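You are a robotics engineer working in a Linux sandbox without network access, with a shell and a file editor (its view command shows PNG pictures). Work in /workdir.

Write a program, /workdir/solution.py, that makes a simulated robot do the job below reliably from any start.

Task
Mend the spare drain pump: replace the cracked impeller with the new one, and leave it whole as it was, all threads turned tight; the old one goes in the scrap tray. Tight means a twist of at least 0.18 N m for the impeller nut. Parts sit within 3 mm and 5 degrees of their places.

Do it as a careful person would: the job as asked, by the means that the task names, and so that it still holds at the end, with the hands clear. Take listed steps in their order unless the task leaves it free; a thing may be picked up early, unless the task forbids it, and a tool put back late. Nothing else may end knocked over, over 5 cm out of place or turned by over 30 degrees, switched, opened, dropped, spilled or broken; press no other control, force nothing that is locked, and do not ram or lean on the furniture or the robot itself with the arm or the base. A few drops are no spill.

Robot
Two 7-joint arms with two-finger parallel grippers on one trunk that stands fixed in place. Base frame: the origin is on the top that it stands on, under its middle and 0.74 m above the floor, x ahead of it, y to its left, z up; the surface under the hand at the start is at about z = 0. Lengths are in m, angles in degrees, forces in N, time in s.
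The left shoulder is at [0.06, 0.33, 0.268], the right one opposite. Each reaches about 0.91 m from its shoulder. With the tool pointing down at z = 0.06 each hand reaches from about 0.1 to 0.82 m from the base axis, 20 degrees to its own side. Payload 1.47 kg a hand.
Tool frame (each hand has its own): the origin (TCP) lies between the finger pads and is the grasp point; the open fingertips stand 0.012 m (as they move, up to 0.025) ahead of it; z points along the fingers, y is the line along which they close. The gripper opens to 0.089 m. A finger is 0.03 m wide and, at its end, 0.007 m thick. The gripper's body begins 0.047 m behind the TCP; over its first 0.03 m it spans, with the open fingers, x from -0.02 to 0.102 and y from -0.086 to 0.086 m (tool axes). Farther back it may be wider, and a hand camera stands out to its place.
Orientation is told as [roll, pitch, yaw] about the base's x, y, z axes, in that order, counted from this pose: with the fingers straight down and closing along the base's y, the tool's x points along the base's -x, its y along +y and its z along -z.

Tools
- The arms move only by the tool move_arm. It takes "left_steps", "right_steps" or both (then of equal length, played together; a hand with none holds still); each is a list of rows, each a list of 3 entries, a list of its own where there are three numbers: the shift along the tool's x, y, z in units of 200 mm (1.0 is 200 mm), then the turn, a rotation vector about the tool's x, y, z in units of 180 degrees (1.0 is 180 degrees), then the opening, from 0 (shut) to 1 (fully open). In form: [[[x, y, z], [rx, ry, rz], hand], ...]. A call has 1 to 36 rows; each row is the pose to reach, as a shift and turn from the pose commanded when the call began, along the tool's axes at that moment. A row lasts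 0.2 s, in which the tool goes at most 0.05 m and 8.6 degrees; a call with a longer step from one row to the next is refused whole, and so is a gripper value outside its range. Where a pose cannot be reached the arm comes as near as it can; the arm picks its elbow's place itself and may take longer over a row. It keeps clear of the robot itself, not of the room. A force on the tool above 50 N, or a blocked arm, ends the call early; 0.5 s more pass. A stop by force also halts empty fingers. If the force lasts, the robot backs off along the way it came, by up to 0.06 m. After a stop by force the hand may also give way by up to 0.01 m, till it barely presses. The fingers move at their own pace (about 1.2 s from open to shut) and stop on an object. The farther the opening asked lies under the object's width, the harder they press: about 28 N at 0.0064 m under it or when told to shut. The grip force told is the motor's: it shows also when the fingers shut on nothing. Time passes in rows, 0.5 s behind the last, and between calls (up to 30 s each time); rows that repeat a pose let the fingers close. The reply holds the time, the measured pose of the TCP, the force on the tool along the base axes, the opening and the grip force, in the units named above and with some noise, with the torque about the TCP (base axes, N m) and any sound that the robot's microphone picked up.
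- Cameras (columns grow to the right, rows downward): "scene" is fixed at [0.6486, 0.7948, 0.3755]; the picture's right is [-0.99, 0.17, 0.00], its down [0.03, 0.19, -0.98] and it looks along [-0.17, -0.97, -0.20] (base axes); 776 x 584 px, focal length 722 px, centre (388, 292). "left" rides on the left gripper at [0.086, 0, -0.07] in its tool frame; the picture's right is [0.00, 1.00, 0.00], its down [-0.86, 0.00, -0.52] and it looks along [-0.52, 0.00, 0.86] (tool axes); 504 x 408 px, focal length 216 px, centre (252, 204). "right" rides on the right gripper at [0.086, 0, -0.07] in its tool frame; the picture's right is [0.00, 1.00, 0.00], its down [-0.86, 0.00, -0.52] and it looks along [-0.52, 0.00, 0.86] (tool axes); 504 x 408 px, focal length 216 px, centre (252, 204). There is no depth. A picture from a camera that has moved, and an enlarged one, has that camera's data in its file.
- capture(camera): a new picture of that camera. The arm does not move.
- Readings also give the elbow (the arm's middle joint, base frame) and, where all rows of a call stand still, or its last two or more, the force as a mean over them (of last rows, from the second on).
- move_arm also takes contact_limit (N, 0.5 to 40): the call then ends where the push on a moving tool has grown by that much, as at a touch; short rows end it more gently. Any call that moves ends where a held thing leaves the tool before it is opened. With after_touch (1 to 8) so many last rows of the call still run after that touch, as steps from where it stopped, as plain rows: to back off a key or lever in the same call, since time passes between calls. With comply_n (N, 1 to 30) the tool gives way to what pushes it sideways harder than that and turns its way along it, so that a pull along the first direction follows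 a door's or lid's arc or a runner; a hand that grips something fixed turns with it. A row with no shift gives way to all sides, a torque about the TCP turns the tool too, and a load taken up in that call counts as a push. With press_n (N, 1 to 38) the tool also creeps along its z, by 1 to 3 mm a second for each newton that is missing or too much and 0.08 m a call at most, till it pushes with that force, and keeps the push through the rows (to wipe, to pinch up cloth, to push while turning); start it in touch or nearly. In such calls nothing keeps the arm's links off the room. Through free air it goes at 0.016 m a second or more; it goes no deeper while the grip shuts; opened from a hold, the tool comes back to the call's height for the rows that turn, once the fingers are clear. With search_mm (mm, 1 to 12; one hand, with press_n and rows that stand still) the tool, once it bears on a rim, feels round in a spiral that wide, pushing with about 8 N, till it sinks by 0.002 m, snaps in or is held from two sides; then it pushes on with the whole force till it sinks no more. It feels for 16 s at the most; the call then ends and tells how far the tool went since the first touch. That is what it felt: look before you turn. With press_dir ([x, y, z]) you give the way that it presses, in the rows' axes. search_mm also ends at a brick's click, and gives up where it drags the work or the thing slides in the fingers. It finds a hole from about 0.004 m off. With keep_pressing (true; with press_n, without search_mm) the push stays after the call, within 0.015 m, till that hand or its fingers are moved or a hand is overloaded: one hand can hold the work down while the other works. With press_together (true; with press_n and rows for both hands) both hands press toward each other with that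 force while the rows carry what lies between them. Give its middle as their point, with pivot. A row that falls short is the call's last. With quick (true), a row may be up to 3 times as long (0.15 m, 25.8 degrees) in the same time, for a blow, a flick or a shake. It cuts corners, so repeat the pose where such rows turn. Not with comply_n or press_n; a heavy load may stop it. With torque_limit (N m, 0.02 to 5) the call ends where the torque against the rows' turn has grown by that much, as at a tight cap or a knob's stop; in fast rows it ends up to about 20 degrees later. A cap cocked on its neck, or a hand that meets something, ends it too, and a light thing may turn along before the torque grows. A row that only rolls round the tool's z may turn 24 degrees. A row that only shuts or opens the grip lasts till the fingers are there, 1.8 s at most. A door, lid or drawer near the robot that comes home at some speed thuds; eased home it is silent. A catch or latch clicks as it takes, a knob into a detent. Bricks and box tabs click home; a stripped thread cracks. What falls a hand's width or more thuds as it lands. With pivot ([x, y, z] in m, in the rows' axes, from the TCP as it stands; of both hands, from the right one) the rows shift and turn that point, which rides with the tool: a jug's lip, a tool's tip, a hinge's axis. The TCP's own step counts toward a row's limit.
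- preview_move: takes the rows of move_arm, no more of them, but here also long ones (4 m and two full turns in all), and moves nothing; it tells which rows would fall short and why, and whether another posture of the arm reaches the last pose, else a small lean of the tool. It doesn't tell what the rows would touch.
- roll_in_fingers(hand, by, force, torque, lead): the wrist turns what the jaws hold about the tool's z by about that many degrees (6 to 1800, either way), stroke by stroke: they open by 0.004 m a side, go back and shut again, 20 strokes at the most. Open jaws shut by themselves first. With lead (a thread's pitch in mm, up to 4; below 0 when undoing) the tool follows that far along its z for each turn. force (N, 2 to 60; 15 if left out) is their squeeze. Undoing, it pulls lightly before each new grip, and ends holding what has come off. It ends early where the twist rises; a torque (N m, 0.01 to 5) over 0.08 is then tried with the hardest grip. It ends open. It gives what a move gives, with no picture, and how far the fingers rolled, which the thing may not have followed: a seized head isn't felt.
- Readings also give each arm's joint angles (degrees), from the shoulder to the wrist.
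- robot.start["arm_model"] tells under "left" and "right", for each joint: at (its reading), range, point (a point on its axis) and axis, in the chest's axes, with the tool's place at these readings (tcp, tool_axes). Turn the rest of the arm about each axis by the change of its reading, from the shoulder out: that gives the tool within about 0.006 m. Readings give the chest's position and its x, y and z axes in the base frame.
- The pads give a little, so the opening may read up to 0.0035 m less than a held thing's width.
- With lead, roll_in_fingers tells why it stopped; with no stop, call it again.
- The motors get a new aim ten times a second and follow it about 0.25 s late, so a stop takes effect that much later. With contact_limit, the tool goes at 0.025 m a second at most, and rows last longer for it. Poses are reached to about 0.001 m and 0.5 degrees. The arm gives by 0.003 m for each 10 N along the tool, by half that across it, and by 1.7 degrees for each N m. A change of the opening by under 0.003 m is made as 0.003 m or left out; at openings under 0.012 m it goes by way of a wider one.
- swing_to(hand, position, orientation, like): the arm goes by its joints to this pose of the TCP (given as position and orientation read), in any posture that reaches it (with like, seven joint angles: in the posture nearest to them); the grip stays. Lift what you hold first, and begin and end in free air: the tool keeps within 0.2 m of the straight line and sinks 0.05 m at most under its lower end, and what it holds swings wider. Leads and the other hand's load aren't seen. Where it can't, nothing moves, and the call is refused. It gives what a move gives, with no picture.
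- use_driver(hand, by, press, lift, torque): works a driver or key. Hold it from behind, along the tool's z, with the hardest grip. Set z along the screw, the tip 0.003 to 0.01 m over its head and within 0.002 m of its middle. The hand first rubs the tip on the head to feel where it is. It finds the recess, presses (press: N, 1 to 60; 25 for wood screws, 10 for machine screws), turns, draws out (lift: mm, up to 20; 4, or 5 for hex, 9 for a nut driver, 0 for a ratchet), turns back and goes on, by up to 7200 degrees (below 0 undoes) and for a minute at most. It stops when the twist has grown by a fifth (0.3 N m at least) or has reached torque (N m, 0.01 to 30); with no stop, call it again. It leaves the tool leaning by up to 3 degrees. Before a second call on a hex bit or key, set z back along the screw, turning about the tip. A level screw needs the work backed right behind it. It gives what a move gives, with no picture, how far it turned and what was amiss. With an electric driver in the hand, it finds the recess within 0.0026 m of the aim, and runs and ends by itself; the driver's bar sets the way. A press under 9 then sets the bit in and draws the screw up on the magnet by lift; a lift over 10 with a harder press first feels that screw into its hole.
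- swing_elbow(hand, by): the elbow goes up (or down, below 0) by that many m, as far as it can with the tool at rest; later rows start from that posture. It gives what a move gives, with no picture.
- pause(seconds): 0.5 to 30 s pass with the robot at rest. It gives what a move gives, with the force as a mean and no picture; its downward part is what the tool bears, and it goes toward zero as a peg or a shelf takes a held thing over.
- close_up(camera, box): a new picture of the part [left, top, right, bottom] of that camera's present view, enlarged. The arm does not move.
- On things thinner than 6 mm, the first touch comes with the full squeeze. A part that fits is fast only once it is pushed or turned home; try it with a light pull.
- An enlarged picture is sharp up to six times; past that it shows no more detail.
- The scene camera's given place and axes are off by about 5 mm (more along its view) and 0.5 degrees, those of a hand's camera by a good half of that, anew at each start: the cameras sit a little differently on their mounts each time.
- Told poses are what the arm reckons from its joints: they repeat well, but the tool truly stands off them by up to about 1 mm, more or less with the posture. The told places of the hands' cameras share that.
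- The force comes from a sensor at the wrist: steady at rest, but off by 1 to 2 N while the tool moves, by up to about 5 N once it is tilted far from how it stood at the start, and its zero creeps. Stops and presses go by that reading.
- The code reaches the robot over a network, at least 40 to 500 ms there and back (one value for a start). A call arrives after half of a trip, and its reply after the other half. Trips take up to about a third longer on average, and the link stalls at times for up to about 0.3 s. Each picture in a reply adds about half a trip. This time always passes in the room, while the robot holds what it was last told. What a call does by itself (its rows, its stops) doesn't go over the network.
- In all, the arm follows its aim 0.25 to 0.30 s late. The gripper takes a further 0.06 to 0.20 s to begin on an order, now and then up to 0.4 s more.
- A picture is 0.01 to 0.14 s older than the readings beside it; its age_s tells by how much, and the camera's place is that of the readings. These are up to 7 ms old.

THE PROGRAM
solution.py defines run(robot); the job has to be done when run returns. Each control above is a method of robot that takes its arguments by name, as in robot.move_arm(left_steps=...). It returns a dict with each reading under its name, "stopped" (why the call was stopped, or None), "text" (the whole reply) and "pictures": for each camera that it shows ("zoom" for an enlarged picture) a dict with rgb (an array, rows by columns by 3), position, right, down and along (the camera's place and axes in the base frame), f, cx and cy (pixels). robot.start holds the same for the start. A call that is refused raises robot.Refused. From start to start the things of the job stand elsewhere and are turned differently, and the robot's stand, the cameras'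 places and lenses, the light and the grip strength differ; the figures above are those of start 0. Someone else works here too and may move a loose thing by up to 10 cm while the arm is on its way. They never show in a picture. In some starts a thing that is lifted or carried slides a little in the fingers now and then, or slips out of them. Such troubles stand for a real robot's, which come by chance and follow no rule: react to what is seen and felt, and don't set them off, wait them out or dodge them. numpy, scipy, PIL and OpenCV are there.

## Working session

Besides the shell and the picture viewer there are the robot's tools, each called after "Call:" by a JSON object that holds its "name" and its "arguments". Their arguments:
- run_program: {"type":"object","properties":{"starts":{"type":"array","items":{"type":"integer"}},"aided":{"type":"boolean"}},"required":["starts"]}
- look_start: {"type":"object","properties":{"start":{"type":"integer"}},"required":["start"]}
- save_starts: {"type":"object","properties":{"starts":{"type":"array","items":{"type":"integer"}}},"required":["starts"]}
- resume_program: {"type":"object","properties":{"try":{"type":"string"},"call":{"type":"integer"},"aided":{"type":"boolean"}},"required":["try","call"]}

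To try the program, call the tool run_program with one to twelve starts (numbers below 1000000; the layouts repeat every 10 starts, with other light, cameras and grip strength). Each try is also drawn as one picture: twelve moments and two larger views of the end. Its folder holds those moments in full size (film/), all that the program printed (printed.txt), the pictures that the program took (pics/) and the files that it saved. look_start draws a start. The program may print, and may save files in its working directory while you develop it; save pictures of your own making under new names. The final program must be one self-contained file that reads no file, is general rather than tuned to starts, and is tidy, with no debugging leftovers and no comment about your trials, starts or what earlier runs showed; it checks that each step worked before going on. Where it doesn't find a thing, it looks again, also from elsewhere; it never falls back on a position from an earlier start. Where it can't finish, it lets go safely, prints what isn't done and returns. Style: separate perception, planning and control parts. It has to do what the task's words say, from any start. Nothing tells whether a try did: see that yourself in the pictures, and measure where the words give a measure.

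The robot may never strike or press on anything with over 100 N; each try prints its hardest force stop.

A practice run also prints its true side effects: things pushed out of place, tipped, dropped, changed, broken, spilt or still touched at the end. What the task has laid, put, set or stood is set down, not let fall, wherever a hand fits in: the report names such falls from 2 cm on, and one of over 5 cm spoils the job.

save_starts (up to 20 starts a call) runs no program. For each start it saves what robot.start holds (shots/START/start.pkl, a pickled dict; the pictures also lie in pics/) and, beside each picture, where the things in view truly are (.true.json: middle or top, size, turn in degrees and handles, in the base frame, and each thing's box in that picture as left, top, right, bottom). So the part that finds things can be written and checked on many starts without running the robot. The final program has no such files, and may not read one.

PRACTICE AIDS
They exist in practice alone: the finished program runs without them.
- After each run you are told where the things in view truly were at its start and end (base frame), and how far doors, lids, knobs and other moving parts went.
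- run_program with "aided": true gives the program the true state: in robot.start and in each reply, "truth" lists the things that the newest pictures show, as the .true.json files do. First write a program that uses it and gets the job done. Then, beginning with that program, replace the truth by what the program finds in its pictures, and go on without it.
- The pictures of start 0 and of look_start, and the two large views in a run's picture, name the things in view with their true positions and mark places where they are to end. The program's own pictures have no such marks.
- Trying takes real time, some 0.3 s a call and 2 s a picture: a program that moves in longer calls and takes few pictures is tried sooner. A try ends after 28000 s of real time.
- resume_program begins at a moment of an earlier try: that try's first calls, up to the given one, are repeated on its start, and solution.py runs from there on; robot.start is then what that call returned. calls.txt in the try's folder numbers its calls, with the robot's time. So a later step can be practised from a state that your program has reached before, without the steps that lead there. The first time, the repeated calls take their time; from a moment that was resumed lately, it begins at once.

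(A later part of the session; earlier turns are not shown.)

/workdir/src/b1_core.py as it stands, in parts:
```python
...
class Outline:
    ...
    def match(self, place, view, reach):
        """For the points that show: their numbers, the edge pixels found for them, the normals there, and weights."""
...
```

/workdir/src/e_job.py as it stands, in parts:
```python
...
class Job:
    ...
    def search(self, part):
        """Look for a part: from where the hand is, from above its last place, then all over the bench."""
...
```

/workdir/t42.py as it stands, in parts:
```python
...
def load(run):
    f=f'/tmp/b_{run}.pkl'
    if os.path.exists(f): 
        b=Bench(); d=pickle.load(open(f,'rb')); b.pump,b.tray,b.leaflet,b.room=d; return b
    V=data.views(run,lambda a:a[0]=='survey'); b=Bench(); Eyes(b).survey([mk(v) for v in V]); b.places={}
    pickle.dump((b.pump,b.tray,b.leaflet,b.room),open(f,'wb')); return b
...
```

```bash
cd /workdir && cat src/b1_core.py; cat t45.py; cat t46.py t47.py
```

```text
# ======================================================================================
# Perception: pictures, and outlines fitted to their edges
# ======================================================================================

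def corners(*ranges):
    return np.array(list(product(*ranges)))


def hand_shapes(opening):
    """Convex pieces of the hand that its own camera sees, as points in the tool frame."""
    tip, half = tip_reach(opening), opening / 2
    shapes = [corners((-0.03, 0.022), (-0.06, 0.06), (-0.049, -0.06))]
    for side in (-1, 1):
        finger = np.vstack([corners((-0.013, 0.013), (half + 0.0003, half + 0.008), (tip,)),
                            corners((-0.014, 0.014), (half + 0.0003, half + 0.013), (tip - 0.05,))])
        link = np.vstack([corners((-0.013, 0.013), (half + 0.002, half + 0.02), (tip - 0.036,)),
                          corners((-0.013, 0.013), (0.02 + half / 2, 0.036 + half), (-0.055,))])
        shapes += [finger * [1, side, 1], link * [1, side, 1]]
    return shapes


class View:
    """A picture with its camera. The mount is how far the camera truly stands off its told place."""

    def __init__(self, picture, side, frame, opening, mount):
        self.side, self.frame = side, frame
        self.rgb = np.asarray(picture["rgb"], np.float32)
        self.f, self.centre = float(picture["f"]), np.array([picture["cx"], picture["cy"]], float) - 0.5
        self.told = np.array(picture["position"], float), np.array([picture[k] for k in ("right", "down", "along")], float)
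        self.position, self.axes = self.camera(mount)
        self.clear = np.ones(self.rgb.shape[:2], np.float32)
        self.fields = {}
        for shape in hand_shapes(opening):
            self.hide(frame[0] + shape @ frame[1].T)

    def camera(self, mount):
        position, axes = self.told
        return position + mount[:3] @ axes, Rotation.from_rotvec(mount[3:]).as_matrix() @ axes

    def project(self, points, mount=None):
        position, axes = (self.position, self.axes) if mount is None else self.camera(mount)
        seen = (points - position) @ axes.T
        return self.centre + self.f * seen[..., :2] / np.maximum(seen[..., 2:], 0.004)

    def hide(self, points):
        """Leave a convex thing out of account, as far as it lies ahead of the camera."""
        depth = (points - self.position) @ self.axes[2] - 0.01
        ahead = depth > 0
        share = depth[ahead, None] / (depth[ahead, None] - depth[~ahead])
        cuts = points[ahead, None] + share[..., None] * (points[~ahead] - points[ahead, None])
        if ahead.any():
            pixels = self.project(np.vstack([points[ahead], cuts.reshape(-1, 3)]))
            cv2.fillConvexPoly(self.clear, cv2.convexHull(np.clip(pixels, -30000, 30000).astype(np.int32)), 0.0)
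            self.fields.clear()

    def pixel_size(self, point):
        return np.linalg.norm(point[:3] - self.position) / self.f

    @staticmethod
    def sample(image, pixels):
        """The image's values at the pixels; nought outside it."""
        flat = pixels.reshape(-1, 2).astype(np.float32)
        padded = np.resize(flat, (len(flat) // 1024 + 1, 1024, 2))
        values = cv2.remap(image, padded, None, cv2.INTER_LINEAR).reshape(-1, *image.shape[2:])
        return values[:len(flat)].reshape(pixels.shape[:-1] + image.shape[2:])

    def colours(self, points):
        """(log of red over green, log of green over blue, log of green) at the points; NaN where they don't show."""
        pixels = self.project(points)
        red, green, blue = np.moveaxis(np.log(self.sample(self.rgb, pixels) + 8), -1, 0)
        shown = self.sample(self.clear, pixels) > 0.99
        return np.where(shown[..., None], np.stack([red - green, green - blue, green], axis=-1), np.nan)

    def edges(self, blur):
        """For each pixel, how clear an edge there is (0 to 1) and twice the angle of its normal, as a vector."""
        if blur not in self.fields:
            smooth = cv2.GaussianBlur(np.log(self.rgb + 15), (0, 0), blur)
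            slope = cv2.Sobel(smooth, cv2.CV_32F, 1, 0, ksize=1) + 1j * cv2.Sobel(smooth, cv2.CV_32F, 0, 1, ksize=1)
            power = (np.abs(slope) ** 2).sum(axis=2)
            around = cv2.GaussianBlur(np.minimum(power, 30 * np.median(power)), (0, 0), 2 * blur)
            field = (slope ** 2).sum(axis=2) / (power + around + 2 * np.median(power) + 1e-6) * self.clear
            self.fields[blur] = np.dstack([field.real, field.imag]).astype(np.float32)
        return self.fields[blur]

    def edges_on(self, points, blur):
        """The edges as they would lie on a level plane through the points: complex numbers, by the base's axes."""
        pixels = self.project(points)
        field = self.sample(self.edges(blur), pixels)
        field = field[..., 0] + 1j * field[..., 1]
        normal = np.sqrt(field)
        rays = points - self.position
        depth = rays @ self.axes[2]
        across = normal.real[..., None] * self.axes[0, :2] + normal.imag[..., None] * self.axes[1, :2]
        tilt = (normal.real * (rays @ self.axes[0]) + normal.imag * (rays @ self.axes[1])) / np.maximum(depth, 0.004)
        level = (across - tilt[..., None] * self.axes[2, :2]) @ [1, 1j]
        return np.abs(field) * level ** 2 / (np.abs(level) ** 2 + 1e-12) * (depth > 0.004)

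    def find_edges(self, pixels, normals, reach):
        """Along each normal, the offset of the likeliest edge within reach, and how clear it is (0 to 1)."""
        scale = max(1, round(reach / 4))
        if ("smooth", scale) not in self.fields:
            smooth = cv2.GaussianBlur(self.rgb, (0, 0), 0.8 * scale)
            self.fields["smooth", scale] = smooth, np.median(np.linalg.norm(smooth[scale:] - smooth[:-scale], axis=2))
        smooth, grain = self.fields["smooth", scale]
        offsets = scale * np.arange(-np.ceil(2 * reach / scale) - 2, np.ceil(2 * reach / scale) + 3) / 2
        grid = pixels[:, None, None] + offsets[:, None, None] * normals[:, None, None] \
            + scale * np.array([-2.0, 0.0, 2.0])[:, None] * (normals[:, ::-1] * [1, -1])[:, None, None]
        profile = self.sample(smooth, grid).mean(axis=2)
        slope = np.linalg.norm(profile[:, 2:] - profile[:, :-2], axis=2)
        faint = 0.02 * (profile[:, 1:-1].mean(axis=2) + 25) + 1.5 * grain
        clearness = (slope ** 2 / (slope ** 2 + faint ** 2))[:, 1:-1]
        before, here, after = slope[:, :-2], slope[:, 1:-1], slope[:, 2:]
        merit = clearness * ((here > before) & (here >= after)) * np.exp(-(offsets[2:-2] / reach) ** 2)
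        best = np.arange(len(pixels)), merit.argmax(axis=1)
        shift = (before - after)[best] / (4 * np.minimum((before + after - 2 * here)[best], -1e-6))
        seen = self.sample(self.clear, grid[:, [0, len(offsets) // 2, -1], 1]).min(axis=1) > 0.99
        return offsets[2:-2][best[1]] + scale * np.clip(shift, -0.25, 0.25), clearness[best] * (merit[best] > 0), seen


def ring(radius, z, count=48):
    """A curve is rows of (point, direction along it)."""
    return np.array([[*(radius * heading(a)), z, *heading(a + 90), 0.0] for a in np.arange(count) * 360.0 / count])


def line(start, end, count):
    start, end = np.array(start, float), np.array(end, float)
    way = (end - start) / np.linalg.norm(end - start)
    return np.array([[*(start + (end - start) * (k + 0.5) / count), *way] for k in range(count)])


def flank(radius, low, high):
    """Lines along a cylinder; those that a camera grazes show as its sides."""
    return np.vstack([line((*(radius * heading(a)), low), (*(radius * heading(a)), high), 6) for a in range(0, 360, 12)])


def oblong(x, y, z, count, inset=0.0):
    """The sides of a level rectangle, less a piece at each corner."""
    return np.vstack([line((s * x / 2, inset - y / 2, z), (s * x / 2, y / 2 - inset, z), count) for s in (-1, 1)]
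                     + [line((inset - x / 2, s * y / 2, z), (x / 2 - inset, s * y / 2, z), count) for s in (-1, 1)])


def shifted(curve, x, y=0.0, z=0.0):
    return curve + [x, y, z, 0, 0, 0]


def turned(curve, angle):
    return (curve.reshape(-1, 3) @ turn("z", angle).T).reshape(-1, 6)


class Outline:
    """The edges of a thing, and the round bodies (radius, low, high) that may hide some of them.

    Both are given in the thing's own frame, which may be laid over by axes and origin."""

    def __init__(self, curves, bodies=(), axes=np.eye(3), origin=np.zeros(3)):
        self.own, self.bodies, self.axes, self.origin = np.vstack(curves), bodies, axes, origin
        self.on_flank = self.own[:, 5] > 0.9
        self.curve = shifted((self.own.reshape(-1, 3) @ axes.T).reshape(-1, 6), *origin)

    def at(self, place):
        axes = stance(place)
        return place[:3] + self.curve[:, :3] @ axes.T, self.curve[:, 3:] @ axes.T

    def unhidden(self, place, view):
        points = self.own[:, :3]
        rays = ((view.position - place[:3]) @ stance(place) - self.origin) @ self.axes - points
        nearest = -(points[:, :2] * rays[:, :2]).sum(axis=1) / (rays[:, :2] ** 2).sum(axis=1)
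        shown = ~self.on_flank | (np.abs(nearest) * np.linalg.norm(rays[:, :2], axis=1) < 0.105 * np.linalg.norm(points[:, :2], axis=1))
        for radius, low, high in self.bodies:
            span = np.sort((np.array([[low + 0.0005], [high - 0.0005]]) - points[:, 2]) / rays[:, 2], axis=0)
            share = np.clip(nearest, np.maximum(span[0], 0), span[1])
            shown &= (span[1] < 0) | (np.linalg.norm(points[:, :2] + share[:, None] * rays[:, :2], axis=1) > radius - 0.0001)
        return shown

    def cast(self, place, view):
        """The edges that show at a place, cast along the lines of sight on a level plane through their middle."""
        points, ways = (rows[self.unhidden(place, view)] for rows in self.at(place))
        rays = np.array([points, points + 1e-4 * ways]) - view.position
        flat, ahead = view.position + rays * rays[0, :, 2].mean() / rays[..., 2:]
        return Outline([np.hstack([flat - place[:3], (ahead - flat) / np.linalg.norm(ahead - flat, axis=1, keepdims=True)])])

    def match(self, place, view, reach):
        """For the points that show: their numbers, the edge pixels found for them, the normals there, and weights."""
        points, ways = self.at(place)
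        pixels = view.project(points)
        normals = (view.project(points + 1e-4 * ways) - pixels)[:, ::-1] * [1, -1]
        normals /= np.linalg.norm(normals, axis=1, keepdims=True) + 1e-12
        offsets, clearness, seen = view.find_edges(pixels, normals, reach)
        shown = np.flatnonzero(seen & self.unhidden(place, view))
        return shown, (pixels + offsets[:, None] * normals)[shown], normals[shown], clearness[shown]

    def misses(self, place, view, match, mount=None):
        shown, pixels, normals, _ = match
        return ((view.project(self.at(place)[0][shown], mount) - pixels) * normals).sum(axis=1)

    def support(self, place, view):
        """How well the edges that show lie on edges of the picture, from 0 to 1."""
        match = self.match(place, view, 3.0)
        slack = max(1.0, 0.0003 / view.pixel_size(place))
        agreed = match[3] * np.exp(-(self.misses(place, view, match) / slack) ** 2 / 2)
        return float(agreed.sum() / max(len(agreed), 0.35 * np.sum(~self.on_flank)))

    def fit(self, view, guess, spread, reach):
        """The place near the guess at which the outline lies best on the edges; spread is how far it may be off."""
        free = np.flatnonzero(spread)

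        def placed(steps):
            return guess + np.bincount(free, steps * spread[free], len(guess))

        steps = np.zeros(len(free))
        for span in np.geomspace(max(3.0, reach / view.pixel_size(guess)), 2.0, 5):
            match = self.match(placed(steps), view, span)
            steps = solve(lambda steps: self.misses(placed(steps), view, match) / (0.5 * span), steps, match[3])
        return placed(steps)

    def vote(self, views, guess, spread, reach):
        """Let each view find the outline near the guess; gives the support of the better half, and their mean place."""
        fits = [self.fit(view, guess, spread, reach) for view in views]
        supports = np.array([self.support(place, view) for place, view in zip(fits, views)])
        return np.sort(supports)[len(views) // 2:][-4:].mean(), np.average(fits, axis=0, weights=supports ** 4 + 1e-9)

    def candidates(self, views, middle, span, cell, yaws, count, tilts=((),)):
        """The places on a level grid round the middle at which the outline meets most edges."""
        def edges(points):
            return sum(view.edges_on(points, max(1.0, round(0.9 * cell / view.pixel_size(middle)))) for view in views)

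        weights = ((self.curve[:, 3:5] @ [1j, -1]) ** 2).astype(np.complex64)
        return [place for _, place in sweep(self.curve[:, :3], weights, edges, middle, span, cell, yaws, count, tilts)]


def sweep(points, weights, field, middle, span, cell, yaws, count, tilts=((),)):
    """Slide, turn and tilt the points over a level grid; gives the highest weighted sums of the field at them, with their places.

    Complex weights and values stand for edges, by twice the angle of their normal."""
    counts = np.round(np.broadcast_to(span, 2) / cell).astype(int)
    rim = int(np.linalg.norm(points, axis=1).max() / cell) + 2
    axes = [middle[k] + cell * np.arange(-counts[k] - rim, counts[k] + rim + 1) for k in (0, 1)]
    grid = np.stack(np.meshgrid(*axes, [middle[2]], indexing="ij"), axis=-1)[:, :, 0]
    layer = lru_cache(None)(lambda level: field(grid + UP * level * cell))
    stances = np.array([[yaw, *tilt] for yaw, tilt in product(yaws, tilts)])
    scores = np.zeros((len(stances), *(2 * counts + 1)), np.float32)
    for score, angles in zip(scores, stances):
        spin = np.exp(-2j * np.radians(angles[0])) if np.iscomplexobj(weights) else 1.0
        cells = np.round(points @ stance([0, 0, 0, *angles]).T / cell).astype(int) + [rim, rim, 0]
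        for (i, j, level), weight in zip(cells.tolist(), np.conj(weights) * spin):
            score += (weight * layer(level)[i:i + score.shape[0], j:j + score.shape[1]]).real
    inner, best, found = grid[rim:-rim, rim:-rim], scores.max(axis=0), []
    while len(found) < count and best.max() > 0:
        at = np.unravel_index(best.argmax(), best.shape)
        found.append((best[at], np.append(inner[at], stances[scores[:, at[0], at[1]].argmax()])))
        best[np.linalg.norm(inner - inner[at], axis=2) < 4 * cell] = 0
    return found


def solve(misses, steps, weights):
    """Robust least squares: the steps, each expected within about 1 of nought, that make the misses least."""
    for _ in range(3):
        now = misses(steps)
        slopes = np.column_stack([misses(steps + 1e-3 * unit) - now for unit in np.eye(len(steps))]) / 1e-3
        weighted = slopes.T * (0.3 * weights / (1 + now ** 2) ** 2)
        steps = steps - np.linalg.solve(weighted @ slopes + np.eye(len(steps)), weighted @ now + steps)
    return steps
from pv import *
import pickle
V=[v for v in data.views('035_start75') if 209<=v['n']<=330]
W=[v for v in V if v['asked'] and (v['asked'][0][0]=='locate')][:12]
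true=np.array([0.2475,0.335,0,0]); ims=[]
for v in W:
    vw=mk(v,v['mount']); b=Bench(**pickle.loads(v['bench'])); E=Eyes(b); E.hide_furniture(vw,-0.03)
    o=OUTLINES[STRAINER]; s,p=o.vote([vw],np.append(true,[0,0]),np.append(ROUGH,[5.,5.]),0.007)
    C=o.candidates([vw],BENCH_MIDDLE+UP*.003,BENCH_SPAN,.003,np.zeros(1),12,LEVEL)
    print(v['n'],round(s,2),p,has_colour_of(STRAINER,p,[vw]),[k for k,c in enumerate(C) if np.linalg.norm(c[:2]-true[:2])<.015], np.nanmedian(vw.colours(p[:3]+ring(.046,.017,36)[:,:3]),axis=0))
    ims.append(draw(vw,[(o,p,(0,255,0))]))
grid(ims,cols=3,labels=[str(v['n']) for v in W],scale=0.85)
from pv import *
import pickle,sys,glob,warnings; warnings.simplefilter('ignore')
out=[]
runs=[d for d in sorted(glob.glob('runs/02[2-9]*')+glob.glob('runs/03*')) if os.path.exists(d+'/views.pkl') and os.path.getsize(d+'/views.pkl')>3000][int(sys.argv[1])::2]
for d in runs:
    try: V=pickle.load(open(d+'/views.pkl','rb'))
    except Exception: continue
    files=sorted((f for f in glob.glob(d+'/pics/*.png') if not os.path.basename(f).startswith('000')),key=lambda f:int(os.path.basename(f).split('_')[0]))
    if len(files)!=len(V): continue
    n=0
    for v,f in zip(V,files):
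        todo=[]
        if v.get('truth'):
            for part in PARTS.values():
                t=thing(v,NAMES[part])
                if t and t['tilt']<3: todo.append((part,true_place(v,part)))
        elif 'result' in v and v['result'][0]>.6 and v['result'][1] in PARTS: todo.append((PARTS[v['result'][1]],v['result'][2][:4]))
        if not todo: continue
        n+=1
        if n>70: break
        v['rgb']=np.array(Image.open(f).convert('RGB')); vw=mk(v,v.get('mount',np.zeros(6)))
        for part,p in todo:
            px=vw.project(p[:3])
            if not(0<px[0]<504 and 0<px[1]<408) and vw.rgb.shape[1]==504: continue
            if part.radius/vw.pixel_size(p)<8: continue
            o=OUTLINES[part]; p=o.fit(vw,p,ROUGH,0.003); s=o.support(p,vw)
            if s<.5: continue
            radius, z = (0.0115, 0.006) if part is NUT else (0.65 * part.radius, part.boss / 2)
            c=vw.colours(p[:3] + ring(radius, z, 36)[:, :3])
            if np.isnan(c).all(): continue
            out.append((part.name,os.path.basename(d),v['n'] if 'n' in v else -1,s,p[2],*np.nanmedian(c,axis=0),np.nanpercentile(c@YELLOW,85),has_colour_of(part,p,[vw])))
pickle.dump(out,open(f'/tmp/col{sys.argv[1]}.pkl','wb'))
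import pickle,numpy as np
from PIL import Image; import cv2
D=pickle.load(open('/tmp/col0.pkl','rb'))+pickle.load(open('/tmp/col1.pkl','rb'))
np.set_printoptions(precision=2,suppress=True,linewidth=160)
col={'strainer':(255,255,255),'inlet plate':(100,160,255),'impeller nut':(255,220,0),'cracked impeller':(255,80,40),'new impeller':(100,255,100)}
im=np.zeros((600,1200,3),np.uint8)
for n in col:
    A=np.array([d[3:] for d in D if d[0]==n],float); print(n,len(A),'rejected',int((A[:,-1]==0).sum()))
    for k,l in zip((2,3,4,5),('red','yellow','light','Y85')): print('   ',l,np.percentile(A[:,k],[0,.5,5,50,95,99.5,100]))
    print('    r-y/2',np.percentile(A[:,2]-A[:,3]/2,[0,.5,5,50,95,99.5,100]))
    print('   ',[(d[1][:3]+d[1][9:],d[2],*np.round(d[3:9],2).tolist()) for d in D if d[0]==n and not d[-1]][:6])
    for a in A:
        cv2.circle(im,(int(120+a[3]*400),int(450-a[2]*500)),1,col[n],-1); cv2.circle(im,(int(720+a[3]*400),int(600-(a[4]-2.8)*200)),1,col[n],-1)
for y in np.arange(-.2,1.1,.2):
    for x0 in(120,720): cv2.putText(im,f'{y:.1f}',(int(x0+y*400)-10,595),0,.4,(200,200,200))
for r in np.arange(-.2,.9,.2): cv2.putText(im,f'{r:.1f}',(0,int(450-r*500)),0,.4,(200,200,200))
for l in np.arange(3,5.8,.5): cv2.putText(im,f'{l:.1f}',(600,int(600-(l-2.8)*200)),0,.4,(200,200,200))
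Image.fromarray(im).save('pics/s1.png')
```

View /workdir/pics/s1.png

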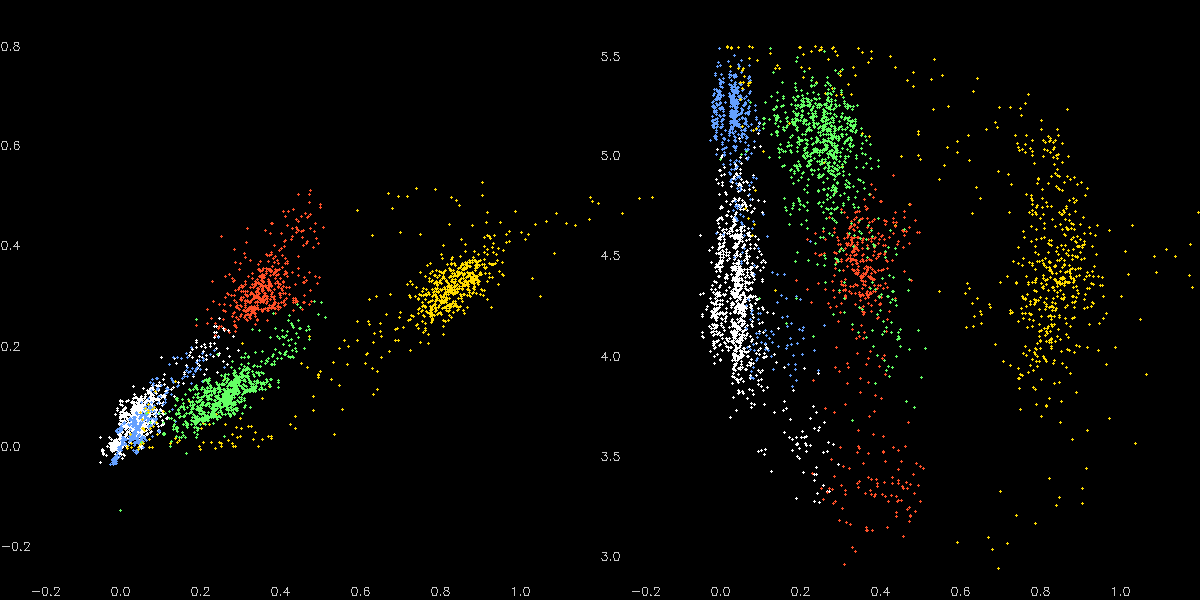

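```bash
cd /workdir && cat pv.py data.py ed.py dev_log.py dev_eyes.py | head -190; python3 t47.py
```

```text
import numpy as np, cv2, data
from PIL import Image
exec(open('/workdir/src/a_common.py').read()); exec(open('/workdir/src/b1_core.py').read())
import os
if os.path.exists('/workdir/src/b2_eyes.py'): exec(open('/workdir/src/b2_eyes.py').read())
np.set_printoptions(precision=4,suppress=True,linewidth=170)
PARTS={p.name:p for p in (STRAINER,PLATE,NUT,OLD_IMPELLER,NEW_IMPELLER)}
NAMES = {STRAINER: 'pump strainer', PLATE: 'inlet plate', NUT: 'impeller nut', OLD_IMPELLER: 'cracked impeller', NEW_IMPELLER: 'new impeller'}
def thing(v,name):
    return next((t for t in v['truth'] or [] if t['name']==name),None)
def true_place(v,part):
    t=thing(v,NAMES[part])
    if t is None: return None
    p=np.array([*t['centre'][:2], sum(t['foot_top_z'])/2-part.height/2, t['yaw']-90.0])
    if part is PLATE: p[:2]-=0.0045*heading(p[3])
    return p
def mk(v,mount=np.zeros(6)): return View(v,v['side'],v['frame'],v['opening'],mount)
def draw(view,items=(),gain=1.0,mask=True):
    im=np.clip(255*(view.rgb/255)**0.7*gain,0,255).astype(np.uint8).copy()
    if mask:
        cs,_=cv2.findContours((view.clear<0.5).astype(np.uint8),cv2.RETR_LIST,cv2.CHAIN_APPROX_NONE); cv2.drawContours(im,cs,-1,(255,0,255),1)
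    for o,p,col in items:
        px=view.project(o.at(p)[0])[o.unhidden(p,view)]
        for u,w in px: cv2.circle(im,(int(round(u*16)),int(round(w*16))),18,col,-1,cv2.LINE_AA,4)
    return im
def grid(ims,out='/workdir/pics/s1.png',cols=4,scale=1.0,labels=None):
    ims=[cv2.resize(i,None,fx=scale,fy=scale,interpolation=cv2.INTER_AREA) for i in ims]
    h=max(i.shape[0] for i in ims); w=max(i.shape[1] for i in ims)
    S=np.zeros((h*((len(ims)+cols-1)//cols),w*cols,3),np.uint8)
    for k,i in enumerate(ims):
        if labels: cv2.putText(i,labels[k],(3,13),0,0.42,(255,255,0),1,cv2.LINE_AA)
        S[k//cols*h:k//cols*h+i.shape[0],k%cols*w:k%cols*w+i.shape[1]]=i
    Image.fromarray(S).save(out)
import pickle, glob, json, os, numpy as np
from PIL import Image
def runs(): return sorted(d for d in glob.glob('/workdir/runs/*') if os.path.exists(d+'/views.pkl') and os.path.getsize(d+'/views.pkl')>3000)
def views(run, want=None):
    """views of a run with rgb; want: filter on asked tuple"""
    run = run if run.startswith('/') else '/workdir/runs/'+run
    V=pickle.load(open(run+'/views.pkl','rb'))
    files=sorted((f for f in glob.glob(run+'/pics/*.png') if not os.path.basename(f).startswith('000')),key=lambda f:int(os.path.basename(f).split('_')[0]))
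    assert len(files)==len(V),(run,len(files),len(V))
    out=[]
    for v,f in zip(V,files):
        v['file']=f; v['run']=os.path.basename(run)
        if want is None or any(want(a) for a in v['asked']):
            v['rgb']=np.array(Image.open(f).convert('RGB')); out.append(v)
    return out
def edit(path, *pairs):
    s=open(path).read()
    for p in pairs:
        if len(p)==2:
            assert p[0] in s, p[0][:70]
            s=s.replace(p[0],p[1],1)
        else:
            i=s.index(p[0]); j=s.index(p[1],i) if p[1] else len(s); s=s[:i]+p[2]+s[j:]
    open(path,'w').write(s)


# ---------------------------------------------------------------- development only
import pickle as _pickle, time as _time, sys as _sys
np.set_printoptions(precision=4, suppress=True, linewidth=200)


class Logged:
    def __init__(s, robot):
        s._r = robot; s.start = robot.start; s.Refused = robot.Refused; s.n = 0; s.truth = robot.start.get('truth'); s.time = 0

    def __getattr__(s, name):
        f = getattr(s._r, name)
        def call(**kw):
            fr = _sys._getframe(1); who = []
            while fr and len(who) < 3:
                if fr.f_code.co_name not in ('go', 'attempt', 'run', '_run', '<listcomp>', 'picture', 'look', 'look_at', 'wrapped', '<module>'): who.append(fr.f_code.co_name)
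                fr = fr.f_back
            who = '<'.join(who[:3])
            try:
                r = f(**kw)
            except s.Refused as e:
                print('   REFUSED', name, who, str(e)[:200]); raise
            s.n += 1
            if r.get('pictures'):
                s.truth = r.get('truth')
                for p in r['pictures'].values(): p['truth'] = r.get('truth'); p['n'] = s.n
                return r
            if name == 'preview_move':
                if 'every row' not in r['text']: print(f'{s.n:3d} preview', r['text'][:230].replace('\n', ' '))
                return r
            hands = [kw['hand']] if 'hand' in kw else [h for h in ('left', 'right') if h + '_steps' in kw]
            extra = [l[:150] for l in r['text'].split('\n') if not l.startswith(('left_', 'right_', 'chest', 'time_s', 'stopped in', 'stops so', 'truth')) and 'joints allow' not in l]
            opts = {k: v for k, v in kw.items() if not k.endswith('_steps') and k not in ('hand', 'position', 'orientation', 'like', 'by')}
            for h in hands:
                print(f"{s.n:3d} {r.get('time_s')} {h[0]} {who}", len(kw.get(h + '_steps', [])), *[f'{k[:7]}={v}' for k, v in opts.items()],
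                      'p', *r[h + '_position'], 'o', *r[h + '_orientation'], 'F', *r[h + '_wrist_force'], 'Tz', r[h + '_ft_torque'][2], 'w', r[h + '_opening'], 'g', r[h + '_finger_force'],
                      'q', *[round(a) for a in r[h + '_joint angles']], 'ez', round(r[h + '_elbow'][2], 2), '|', (r['stopped'] or '')[:110], *extra)
            s.time = r.get('time_s')
            return r
        return call


_VIEWS = []
_plain_run = run
_plain_attempt = Job.attempt


def _attempt(self, step):
    print(f'=== {step.__name__} call {self.robot.n} t {self.robot.time}')
    return _plain_attempt(self, step)


Job.attempt = _attempt


def run(robot):
    import io, contextlib, traceback
    buf = io.StringIO(); logged = Logged(robot)
    try:
        with contextlib.redirect_stdout(buf):
            try:
                _plain_run(logged)
            except Exception:
                traceback.print_exc(file=buf); print('Trouble: CRASH', traceback.format_exc()[-300:])
    finally:
        _pickle.dump(_VIEWS, open('views.pkl', 'wb'))
        open('log.txt', 'w').write(buf.getvalue())
        step = last = n = ''
        for line in buf.getvalue().split('\n'):
            if line.startswith('==='): step = line.split()[1]
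            if line[:4].strip().isdigit(): n = line.split()[0]
            if line.startswith(('Trouble', 'Not done', 'The pump', '!!')) and line != last: print(step, n, line[:330]); last = line

NAMES = {STRAINER: 'pump strainer', PLATE: 'inlet plate', NUT: 'impeller nut', OLD_IMPELLER: 'cracked impeller', NEW_IMPELLER: 'new impeller'}
_Eyes, _best_of, _SUP = Eyes, best_of, [0]


def best_of(votes, least):
    _SUP[0] = round(max([v[0] for v in votes] + [0]), 2)
    return _best_of(votes, least)


def _thing(part, view):
    return next((t for t in view.rec.get('truth') or [] if t['name'] == NAMES[part.upright]), None)


def _true(part, view):
    t = _thing(part, view)
    return t and (t['centre'], t['tilt'])


def _cmp(part, view, p):
    t = _thing(part, view)
    if t is None or p is None: return f'true {_true(part, view)}'
    c = np.array(t['centre']) - np.append(0.0045 * heading(t['yaw'] - 90.0) * (part is PLATE), 0)
    return f"err {np.round((p[:3] + stance(p)[:, 2] * part.height / 2 - c) * 1000, 1)} {wrap(p[3] - t['yaw'] + 90, part.period):.1f} tilt {t['tilt']}"


class Eyes(_Eyes):
    def view(s, picture, side, frame, opening):
        v = super().view(picture, side, frame, opening)
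        v.rec = {k: x for k, x in picture.items() if k != 'rgb'}
        v.rec.update(side=side, frame=frame, opening=opening, asked=[], mount=s.mounts[side].copy()); _VIEWS.append(v.rec)
        return v

    def survey(s, views):
        for v in views: v.rec['asked'].append(('survey',))
        ok = super().survey(views); b = s.bench
        print('      bench', ok, b.pump, b.tray, b.leaflet, b.places.get(NEW_IMPELLER))
        return ok

    def find_tray(s, view):
        view.rec['asked'].append(('tray',)); super().find_tray(view); print('      tray', s.bench.tray, _SUP)

    def sight_pump(s, part, views):
        for v in views: v.rec['asked'].append(('sight', part.name))
        super().sight_pump(part, views)
        print('      sight', s.bench.pump, s.mounts[views[0].side], _cmp(part, views[0], s.bench.places[part]))

    def suspects(s, part, view):
        view.rec['asked'].append(('locate', part.name, None)); view.rec['bench'] = _pickle.dumps({k: v for k, v in vars(s.bench).items() if k not in ('room', 'places')})
        r = super().suspects(part, view); print('      suspects', part.name, *r[:3], 'true', _true(part, view)); return r

    def measure(s, ways, view, guess):
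        view.rec['asked'].append(('measure', ways[0].name, guess.copy(), len(ways))); view.rec['bench'] = _pickle.dumps({k: v for k, v in vars(s.bench).items() if k not in ('room', 'places')})
        r = sup, (way, p) = super().measure(ways, view, guess); view.rec['result'] = (sup, way.name, p.copy())
        print('      measure', way.name, p, round(sup, 2), _cmp(way, view, p)); return r

    def in_hand(s, hold, view):
        view.rec['asked'].append(('in_hand', hold.part.name, hold.offset, hold.yaw, hold.lean))
        h = super().in_hand(hold, view)
        p = h and np.append(view.frame[0] + view.frame[1] @ h.offset, h.yaw + bearing(view.frame[1][:, 1]) - 90)
strainer 1036 rejected 5
    red [-0.03 -0.02  0.    0.06  0.15  0.24  0.26]
    yellow [-0.05 -0.04 -0.01  0.04  0.14  0.27  0.3 ]
    light [3.29 3.35 3.76 4.32 4.88 5.06 5.18]
    Y85 [-0.07 -0.06 -0.03  0.01  0.1   0.18  0.38]
    r-y/2 [-0.02 -0.02 -0.    0.04  0.08  0.12  0.14]
    [('02953', 73, 0.53, -0.0, 0.24, 0.26, 3.69, 0.1), ('03575', 650, 0.64, 0.0, 0.17, 0.27, 3.34, 0.14), ('03575', 914, 0.62, -0.0, 0.2, 0.3, 3.48, 0.14), ('02324', 37, 0.71, 0.19, 0.24, 0.27, 3.59, 0.1), ('02334', 38, 0.7, 0.19, 0.23, 0.28, 3.58, 0.13)]
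inlet plate 543 rejected 0
    red [-0.03 -0.03 -0.02  0.04  0.15  0.19  0.23]
    yellow [-0.02 -0.02 -0.01  0.04  0.16  0.23  0.26]
    light [3.87 3.91 4.08 5.2  5.4  5.49 5.56]
    Y85 [-0.05 -0.04 -0.03  0.01  0.05  0.28  0.36]
    r-y/2 [-0.03 -0.03 -0.02  0.02  0.08  0.11  0.12]
    []
impeller nut 642 rejected 10
    red [0.   0.   0.03 0.32 0.43 0.51 0.53]
    yellow [0.02 0.03 0.14 0.82 0.94 1.19 1.33]
    light [2.96 3.09 3.9  4.47 5.46 5.56 5.57]
    Y85 [0.   0.05 0.47 0.58 0.79 1.04 1.14]
    r-y/2 [-0.24 -0.2  -0.15 -0.09  0.01  0.15  0.18]
    [('02651', 46, 0.86, 0.15, 0.08, 0.07, 5.38, 0.25), ('02756', 42, 0.83, 0.15, 0.05, 0.08, 5.15, 0.05), ('02756', 46, 0.85, 0.15, 0.04, 0.06, 5.42, 0.04), ('02758', 41, 0.84, 0.15, 0.04, 0.06, 5.36, 0.08), ('02761', 43, 0.82, 0.15, 0.04, 0.06, 5.39, 0.16), ('02764', 40, 0.84, 0.15, 0.06, 0.09, 5.16, 0.06)]
cracked impeller 443 rejected 13
    red [0.23 0.24 0.26 0.32 0.45 0.51 0.52]
    yellow [0.19 0.22 0.27 0.36 0.47 0.5  0.51]
    light [2.98 3.07 3.29 4.41 4.71 4.85 4.92]
    Y85 [-0.04 -0.03  0.01  0.08  0.51  0.57  0.58]
    r-y/2 [0.05 0.06 0.09 0.14 0.23 0.28 0.3 ]
    [('02331', 80, 0.59, 0.12, 0.3, 0.44, 4.58, 0.52), ('02754', 127, 0.6, 0.12, 0.28, 0.43, 4.63, 0.58), ('02754', 162, 0.6, 0.13, 0.27, 0.39, 4.61, 0.49), ('02754', 167, 0.6, 0.12, 0.26, 0.37, 4.66, 0.41), ('02754', 181, 0.56, 0.12, 0.3, 0.48, 4.4, 0.49), ('02756', 114, 0.58, 0.13, 0.29, 0.47, 4.58, 0.53)]
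new impeller 823 rejected 2
    red [-0.12  0.02  0.05  0.11  0.2   0.27  0.3 ]
    yellow [0.   0.1  0.15 0.27 0.41 0.47 0.51]
    light [3.7  3.91 4.29 5.08 5.32 5.45 5.56]
    Y85 [0.05 0.07 0.12 0.23 0.35 0.53 0.67]
    r-y/2 [-0.12 -0.08 -0.06 -0.02  0.03  0.07  0.17]
    [('02211', 154, 0.72, 0.04, 0.27, 0.38, 4.07, 0.17), ('02759', 184, 0.52, 0.0, 0.26, 0.19, 4.31, 0.06)]
```

```bash
cd /workdir && grep -n "measure strainer\|suspects strainer\|Trouble" runs/035_start75/log.txt | cut -c1-220 | head -70; python3 - <<'E'
import pickle,numpy as np
D=pickle.load(open('/tmp/col0.pkl','rb'))+pickle.load(open('/tmp/col1.pkl','rb'))
np.set_printoptions(precision=2,suppress=True,linewidth=160)
for n in ('cracked impeller','new impeller','strainer','inlet plate'):
    A=np.array([d[3:] for d in D if d[0]==n],float)
    for lo,hi in((2.8,3.5),(3.5,3.9),(3.9,4.2),(4.2,4.5),(4.5,4.9),(4.9,6)):
        B=A[(A[:,4]>=lo)&(A[:,4]<hi)]
        if len(B): print(n,lo,hi,len(B),'r-y/2',np.percentile(B[:,2]-B[:,3]/2,[0,5,50,95,100]),'y',np.percentile(B[:,3],[0,50,100]),'r',np.percentile(B[:,2],[0,50,100]))
E
```

```text
21:      measure strainer [  0.1306   0.0799   0.144  180.3041] 0.81 true None
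184:      measure strainer [  0.3303   0.3153  -0.     314.1603] 0.82 true None
189:Trouble: the fingers missed the strainer.
191:      measure strainer [  0.334    0.3072  -0.0058 314.1608  -0.0472   1.2981] 0.18 true None
192:      suspects strainer [ 0.1817  0.4441  0.0032 -0.0099] [0.2007 0.4348 0.0038 0.0018] [ 0.299   0.5262  0.0031 -0.0004] true None
193:      measure strainer [  0.1998   0.4274   0.0311 314.1629  -6.675    9.6773] 0.26 true None
194:      measure strainer [  0.1882   0.444    0.0105 314.1594  -1.2081   0.4312] 0.3 true None
195:      measure strainer [  0.3106   0.5315   0.0209 314.1638   0.0552  -0.2468] 0.35 true None
198:      suspects strainer [0.1868 0.1467 0.1439 0.0045] [0.1693 0.1103 0.1437 0.0027] [ 0.1921  0.12    0.1546 -0.0054] true None
199:      measure strainer [  0.1622   0.1205   0.1444 314.157    6.4805  -1.1549] 0.57 true None
200:      measure strainer [  0.1605   0.1134   0.144  314.1598] 0.58 true None
203:      suspects strainer [ 0.0023 -0.2729  0.003   0.0006] [0.1469 0.1118 0.1435 0.0068] [0.1518 0.1399 0.1549 0.    ] true None
204:      measure strainer [  0.0048  -0.291    0.0275 314.1616  -1.0671  -0.2934] 0.13 true None
207:      measure strainer [  0.147    0.0967   0.144  314.1599] 0.28 true None
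208:      suspects strainer [0.1382 0.0698 0.1441 0.0168] [ 0.2467  0.3034  0.0036 -0.0043] [0.1326 0.072  0.1546 0.0007] true None
209:      measure strainer [  0.1488   0.0753   0.1363 314.1576  -0.3316 -24.0652] 0.35 true None
211:      measure strainer [  0.1439   0.088    0.1522 314.1595  22.2764 -24.6073] 0.3 true None
213:      suspects strainer [0.1262 0.4438 0.003  0.005 ] [0.1444 0.0775 0.1436 0.0042] [ 0.4154  0.3089  0.0033 -0.0011] true None
214:      measure strainer [  0.1291   0.4511   0.     314.1594] 0.25 true None
219:      suspects strainer [ 0.2022 -0.1392  0.0031  0.0029] [ 0.2062 -0.1264  0.0031 -0.0002] [ 0.287  -0.3585  0.0026  0.0008] true None
220:      measure strainer [  0.1919  -0.1466  -0.0094 314.16     0.6792   0.8446] 0.36 true None
221:      measure strainer [  0.2027  -0.1094   0.021  314.1618   0.8059   0.1924] 0.34 true None
225:      suspects strainer [ 0.1838 -0.1155  0.0033  0.0027] [ 0.1835 -0.1299  0.0029 -0.0016] [ 0.1868 -0.1463  0.003  -0.0036] true None
226:      measure strainer [  0.1898  -0.1269   0.004  314.1552] 0.38 true None
227:      measure strainer [  0.1932  -0.141   -0.0095 314.1594  -0.3171   1.0132] 0.41 true None
228:      measure strainer [  0.1843  -0.1365   0.004  314.1625] 0.38 true None
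231:      suspects strainer [ 0.1432  0.0641  0.1545 -0.0154] [0.1322 0.0639 0.1437 0.0144] [0.1453 0.4402 0.0035 0.0041] true None
233:      measure strainer [  0.1453   0.065    0.1545 314.1606  -0.2707   0.6082] 0.32 true None
234:      measure strainer [  0.145    0.445    0.     314.1601] 0.22 true None
237:      suspects strainer [ 0.2053 -0.1331  0.0027 -0.0005] [ 0.2021 -0.1466  0.0031 -0.0017] [ 0.1414  0.0918  0.1434 -0.0126] true None
238:      measure strainer [  0.2063  -0.1356   0.0021 314.1586   5.9356 -10.7477] 0.32 true None
239:      measure strainer [  0.2063  -0.1359   0.0023 314.1581   5.6899 -11.2173] 0.32 true None
240:      measure strainer [  0.1403   0.0915   0.144  314.1614] 0.36 true None
243:      suspects strainer [ 0.1871 -0.1362  0.0027  0.0039] [ 0.1972 -0.1194  0.0032 -0.0005] [ 0.1934 -0.1465  0.003  -0.0114] true None
244:      measure strainer [  0.1911  -0.1335   0.004  314.159 ] 0.4 true None
245:      measure strainer [  0.191   -0.1356   0.004  314.1585] 0.38 true None
246:      measure strainer [  0.193   -0.1441  -0.0089 314.1604   0.7376   0.6994] 0.38 true None
248:      suspects strainer [ 0.2093 -0.1312  0.0029 -0.0007] [ 0.1961 -0.128   0.0028  0.002 ] [ 0.2166 -0.1191  0.0029 -0.0025] true None
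249:      measure strainer [  0.1999  -0.1272   0.004  314.1597] 0.34 true None
250:      measure strainer [  0.2075  -0.1167   0.0194 314.1586   0.7211  -0.2202] 0.35 true None
251:      measure strainer [  0.2082  -0.116    0.0208 314.158    0.3648  -0.2813] 0.38 true None
253:      suspects strainer [ 0.2158 -0.1248  0.0028  0.0007] [0.1516 0.1004 0.1437 0.0115] [ 0.2179 -0.1081  0.003   0.0023] true None
254:      measure strainer [  0.2074  -0.12     0.004  314.159 ] 0.32 true None
255:      measure strainer [  0.1369   0.0921   0.1295 314.1538   3.299    0.0813] 0.48 true None
256:      measure strainer [  0.2004  -0.09     0.0293 314.1582   0.4969  -0.7884] 0.35 true None
258:      suspects strainer [ 0.292   0.1655  0.0029 -0.0008] true None
259:      measure strainer [  0.2908   0.1643   0.     314.1597] 0.21 true None
261:      suspects strainer [0.1491 0.0498 0.1429 0.0007] [ 0.1627  0.0405  0.1546 -0.0006] [0.2695 0.2829 0.0031 0.0001] true None
262:      measure strainer [  0.1433   0.069    0.1286 314.1623   0.8045  -2.8181] 0.54 true None
265:      suspects strainer [0.249  0.311  0.0024 0.0017] [0.1466 0.0672 0.143  0.0013] [ 0.1261  0.0515  0.1552 -0.0051] true None
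267:      measure strainer [  0.1499   0.0654   0.142  314.1648  -3.1625 -11.0719] 0.45 true None
270:      suspects strainer [0.248  0.3149 0.0025 0.0009] [ 0.0001  0.0304  0.003  -0.0029] [ 0.1599 -0.0874  0.003   0.0001] true None
271:      measure strainer [  0.2525   0.3348   0.     314.1555] 0.55 true None
272:      measure strainer [  0.0127   0.0257   0.0275 314.1625   0.426    0.6275] 0.28 true None
273:      measure strainer [  0.1792  -0.0881   0.004  314.1624] 0.29 true None
276:      suspects strainer [ 0.2012 -0.1456  0.0032 -0.011 ] [ 0.2083 -0.1157  0.0027  0.0069] [ 0.1934 -0.1269  0.0025 -0.0038] true None
277:      measure strainer [  0.203   -0.1281   0.005  314.1678   2.1531   4.2277] 0.34 true None
278:      measure strainer [  0.1996  -0.1167   0.0205 314.1646   0.8153   0.9288] 0.31 true None
279:      measure strainer [  0.2001  -0.1345   0.004  314.161 ] 0.31 true None
282:      suspects strainer [ 0.1898 -0.1309  0.0031 -0.002 ] [0.1263 0.0814 0.1441 0.0059] [ 0.1735 -0.1197  0.0028  0.0009] true None
283:      measure strainer [  0.1903  -0.1318   0.004  314.157 ] 0.4 true None
286:      measure strainer [  0.2537   0.3351   0.     314.1526] 0.0 true None
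287:      suspects strainer [0.1801 0.4533 0.003  0.0003] [0.1983 0.4562 0.0029 0.0006] [0.0711 0.5064 0.003  0.0037] true None
288:      measure strainer [  0.17     0.4432   0.0157 314.1577  -1.1395   0.7885] 0.21 true None
289:      measure strainer [  0.1812   0.4459   0.0083 314.1566   0.4798  -0.312 ] 0.22 true None
292:      suspects strainer [ 0.2465  0.3112  0.0041 -0.005 ] [0.1439 0.0639 0.1547 0.0038] [0.1441 0.4396 0.0033 0.0069] true None
293:      measure strainer [  0.2528   0.3346   0.     314.1559] 0.0 true None
295:      measure strainer [  0.1484   0.421    0.0202 314.157   -0.2497   0.0065] 0.21 true None
298:      suspects strainer [ 0.2047 -0.1337  0.0028 -0.0002] [ 0.2017 -0.1473  0.0032 -0.0005] [ 0.2029 -0.1205  0.0031 -0.0001] true None
299:      measure strainer [  0.204   -0.1329   0.004  314.1558] 0.33 true None
cracked impeller 2.8 3.5 77 r-y/2 [0.12 0.14 0.21 0.27 0.3 ] y [0.23 0.39 0.51] r [0.28 0.41 0.52]
cracked impeller 3.5 3.9 26 r-y/2 [0.12 0.13 0.19 0.27 0.28] y [0.23 0.37 0.47] r [0.29 0.37 0.48]
cracked impeller 3.9 4.2 23 r-y/2 [0.08 0.09 0.17 0.2  0.2 ] y [0.29 0.35 0.42] r [0.26 0.35 0.41]
cracked impeller 4.2 4.5 154 r-y/2 [0.06 0.1  0.14 0.18 0.21] y [0.19 0.36 0.48] r [0.24 0.32 0.4 ]
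cracked impeller 4.5 4.9 162 r-y/2 [0.05 0.08 0.12 0.16 0.17] y [0.22 0.35 0.5 ] r [0.23 0.3  0.37]
cracked impeller 4.9 6 1 r-y/2 [0.09 0.09 0.09 0.09 0.09] y [0.43 0.43 0.43] r [0.3 0.3 0.3]
new impeller 3.5 3.9 4 r-y/2 [0.01 0.01 0.05 0.07 0.08] y [0.33 0.43 0.49] r [0.24 0.24 0.3 ]
new impeller 3.9 4.2 30 r-y/2 [-0.09 -0.04  0.01  0.06  0.08] y [0.17 0.42 0.51] r [-0.01  0.23  0.3 ]
new impeller 4.2 4.5 38 r-y/2 [-0.06 -0.05  0.    0.06  0.17] y [0.1  0.39 0.47] r [0.07 0.19 0.27]
new impeller 4.5 4.9 131 r-y/2 [-0.07 -0.05 -0.01  0.02  0.04] y [0.16 0.29 0.46] r [0.06 0.13 0.2 ]
new impeller 4.9 6 620 r-y/2 [-0.12 -0.06 -0.03  0.02  0.04] y [0.   0.26 0.4 ] r [-0.12  0.1   0.19]
strainer 2.8 3.5 14 r-y/2 [0.03 0.04 0.1  0.13 0.14] y [0.13 0.24 0.3 ] r [0.12 0.21 0.26]
strainer 3.5 3.9 66 r-y/2 [-0.    0.02  0.07  0.11  0.13] y [0.03 0.16 0.28] r [0.04 0.16 0.24]
strainer 3.9 4.2 267 r-y/2 [-0.01  0.01  0.05  0.08  0.11] y [-0.04  0.04  0.25] r [-0.    0.07  0.19]
strainer 4.2 4.5 393 r-y/2 [-0.02 -0.    0.03  0.08  0.09] y [-0.05  0.04  0.13] r [-0.03  0.05  0.13]
strainer 4.5 4.9 254 r-y/2 [-0.02 -0.01  0.03  0.06  0.07] y [-0.05  0.04  0.11] r [-0.02  0.05  0.11]
strainer 4.9 6 42 r-y/2 [-0.02 -0.02  0.01  0.04  0.05] y [-0.01  0.04  0.1 ] r [-0.02  0.03  0.07]
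inlet plate 3.5 3.9 2 r-y/2 [0.07 0.07 0.08 0.08 0.08] y [0.18 0.19 0.19] r [0.16 0.17 0.17]
inlet plate 3.9 4.2 48 r-y/2 [0.01 0.02 0.07 0.11 0.12] y [0.07 0.13 0.26] r [0.06 0.14 0.23]
inlet plate 4.2 4.5 23 r-y/2 [-0.01  0.03  0.06  0.11  0.11] y [0.05 0.1  0.2 ] r [0.05 0.12 0.19]
inlet plate 4.5 4.9 34 r-y/2 [-0.03 -0.02  0.04  0.06  0.09] y [-0.01  0.05  0.23] r [-0.01  0.06  0.19]
inlet plate 4.9 6 436 r-y/2 [-0.03 -0.02  0.01  0.04  0.08] y [-0.02  0.03  0.1 ] r [-0.03  0.03  0.12]
```

```bash
cd /workdir && python3 - <<'E'
import glob,re,collections,numpy as np
R=collections.defaultdict(list)
for f in sorted(glob.glob('runs/0[23]*/log.txt')):
    step=''
    for l in open(f):
        if l.startswith('==='): step=l.split()[1]
        m=re.search(r' w ([\d.]+) g ([\d.]+)',l)
        if m and float(m[2])>10 and re.match(r'\s*\d+ [\d.]+ [lr] (grip|lift|travel|lower)',l):
            R[step].append((float(m[1]),f[5:16],l.split()[3][:4]))
for k,v in R.items():
    w=np.array([a[0] for a in v]); h=collections.Counter(np.round(w*1000).astype(int)); print(k,sorted(h.items()))
print([a for a in R['strainer_off']+R['fit_strainer'] if a[0]>.0405][:20])
E
```

```text
strainer [(np.int64(39), 62)]
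inlet_plate [(np.int64(42), 3), (np.int64(44), 46)]
impeller_nut [(np.int64(25), 34), (np.int64(26), 7)]
cracked_impeller [(np.int64(24), 5), (np.int64(26), 18), (np.int64(27), 17)]
new_impeller [(np.int64(26), 3), (np.int64(27), 29)]
strainer_off [(np.int64(0), 1), (np.int64(6), 4), (np.int64(38), 4), (np.int64(39), 147)]
plate_off [(np.int64(42), 2), (np.int64(43), 3), (np.int64(44), 148), (np.int64(45), 4), (np.int64(46), 4)]
nut_off [(np.int64(0), 2), (np.int64(25), 141), (np.int64(26), 27)]
scrap_impeller [(np.int64(24), 1), (np.int64(26), 80), (np.int64(27), 98)]
fit_impeller [(np.int64(0), 2), (np.int64(24), 31), (np.int64(25), 1), (np.int64(26), 104), (np.int64(27), 284)]
fit_nut [(np.int64(0), 5), (np.int64(5), 3), (np.int64(25), 277), (np.int64(26), 130), (np.int64(29), 3)]
fit_plate [(np.int64(43), 28), (np.int64(44), 78)]
fit_strainer [(np.int64(0), 2), (np.int64(6), 4), (np.int64(38), 20), (np.int64(39), 123), (np.int64(42), 7)]
[(0.0424, '035_start75', 'grip'), (0.0424, '035_start75', 'lift'), (0.0424, '035_start75', 'lift'), (0.0424, '035_start75', 'trav'), (0.0424, '035_start75', 'trav'), (0.0424, '035_start75', 'trav'), (0.0424, '035_start75', 'lowe')]
```

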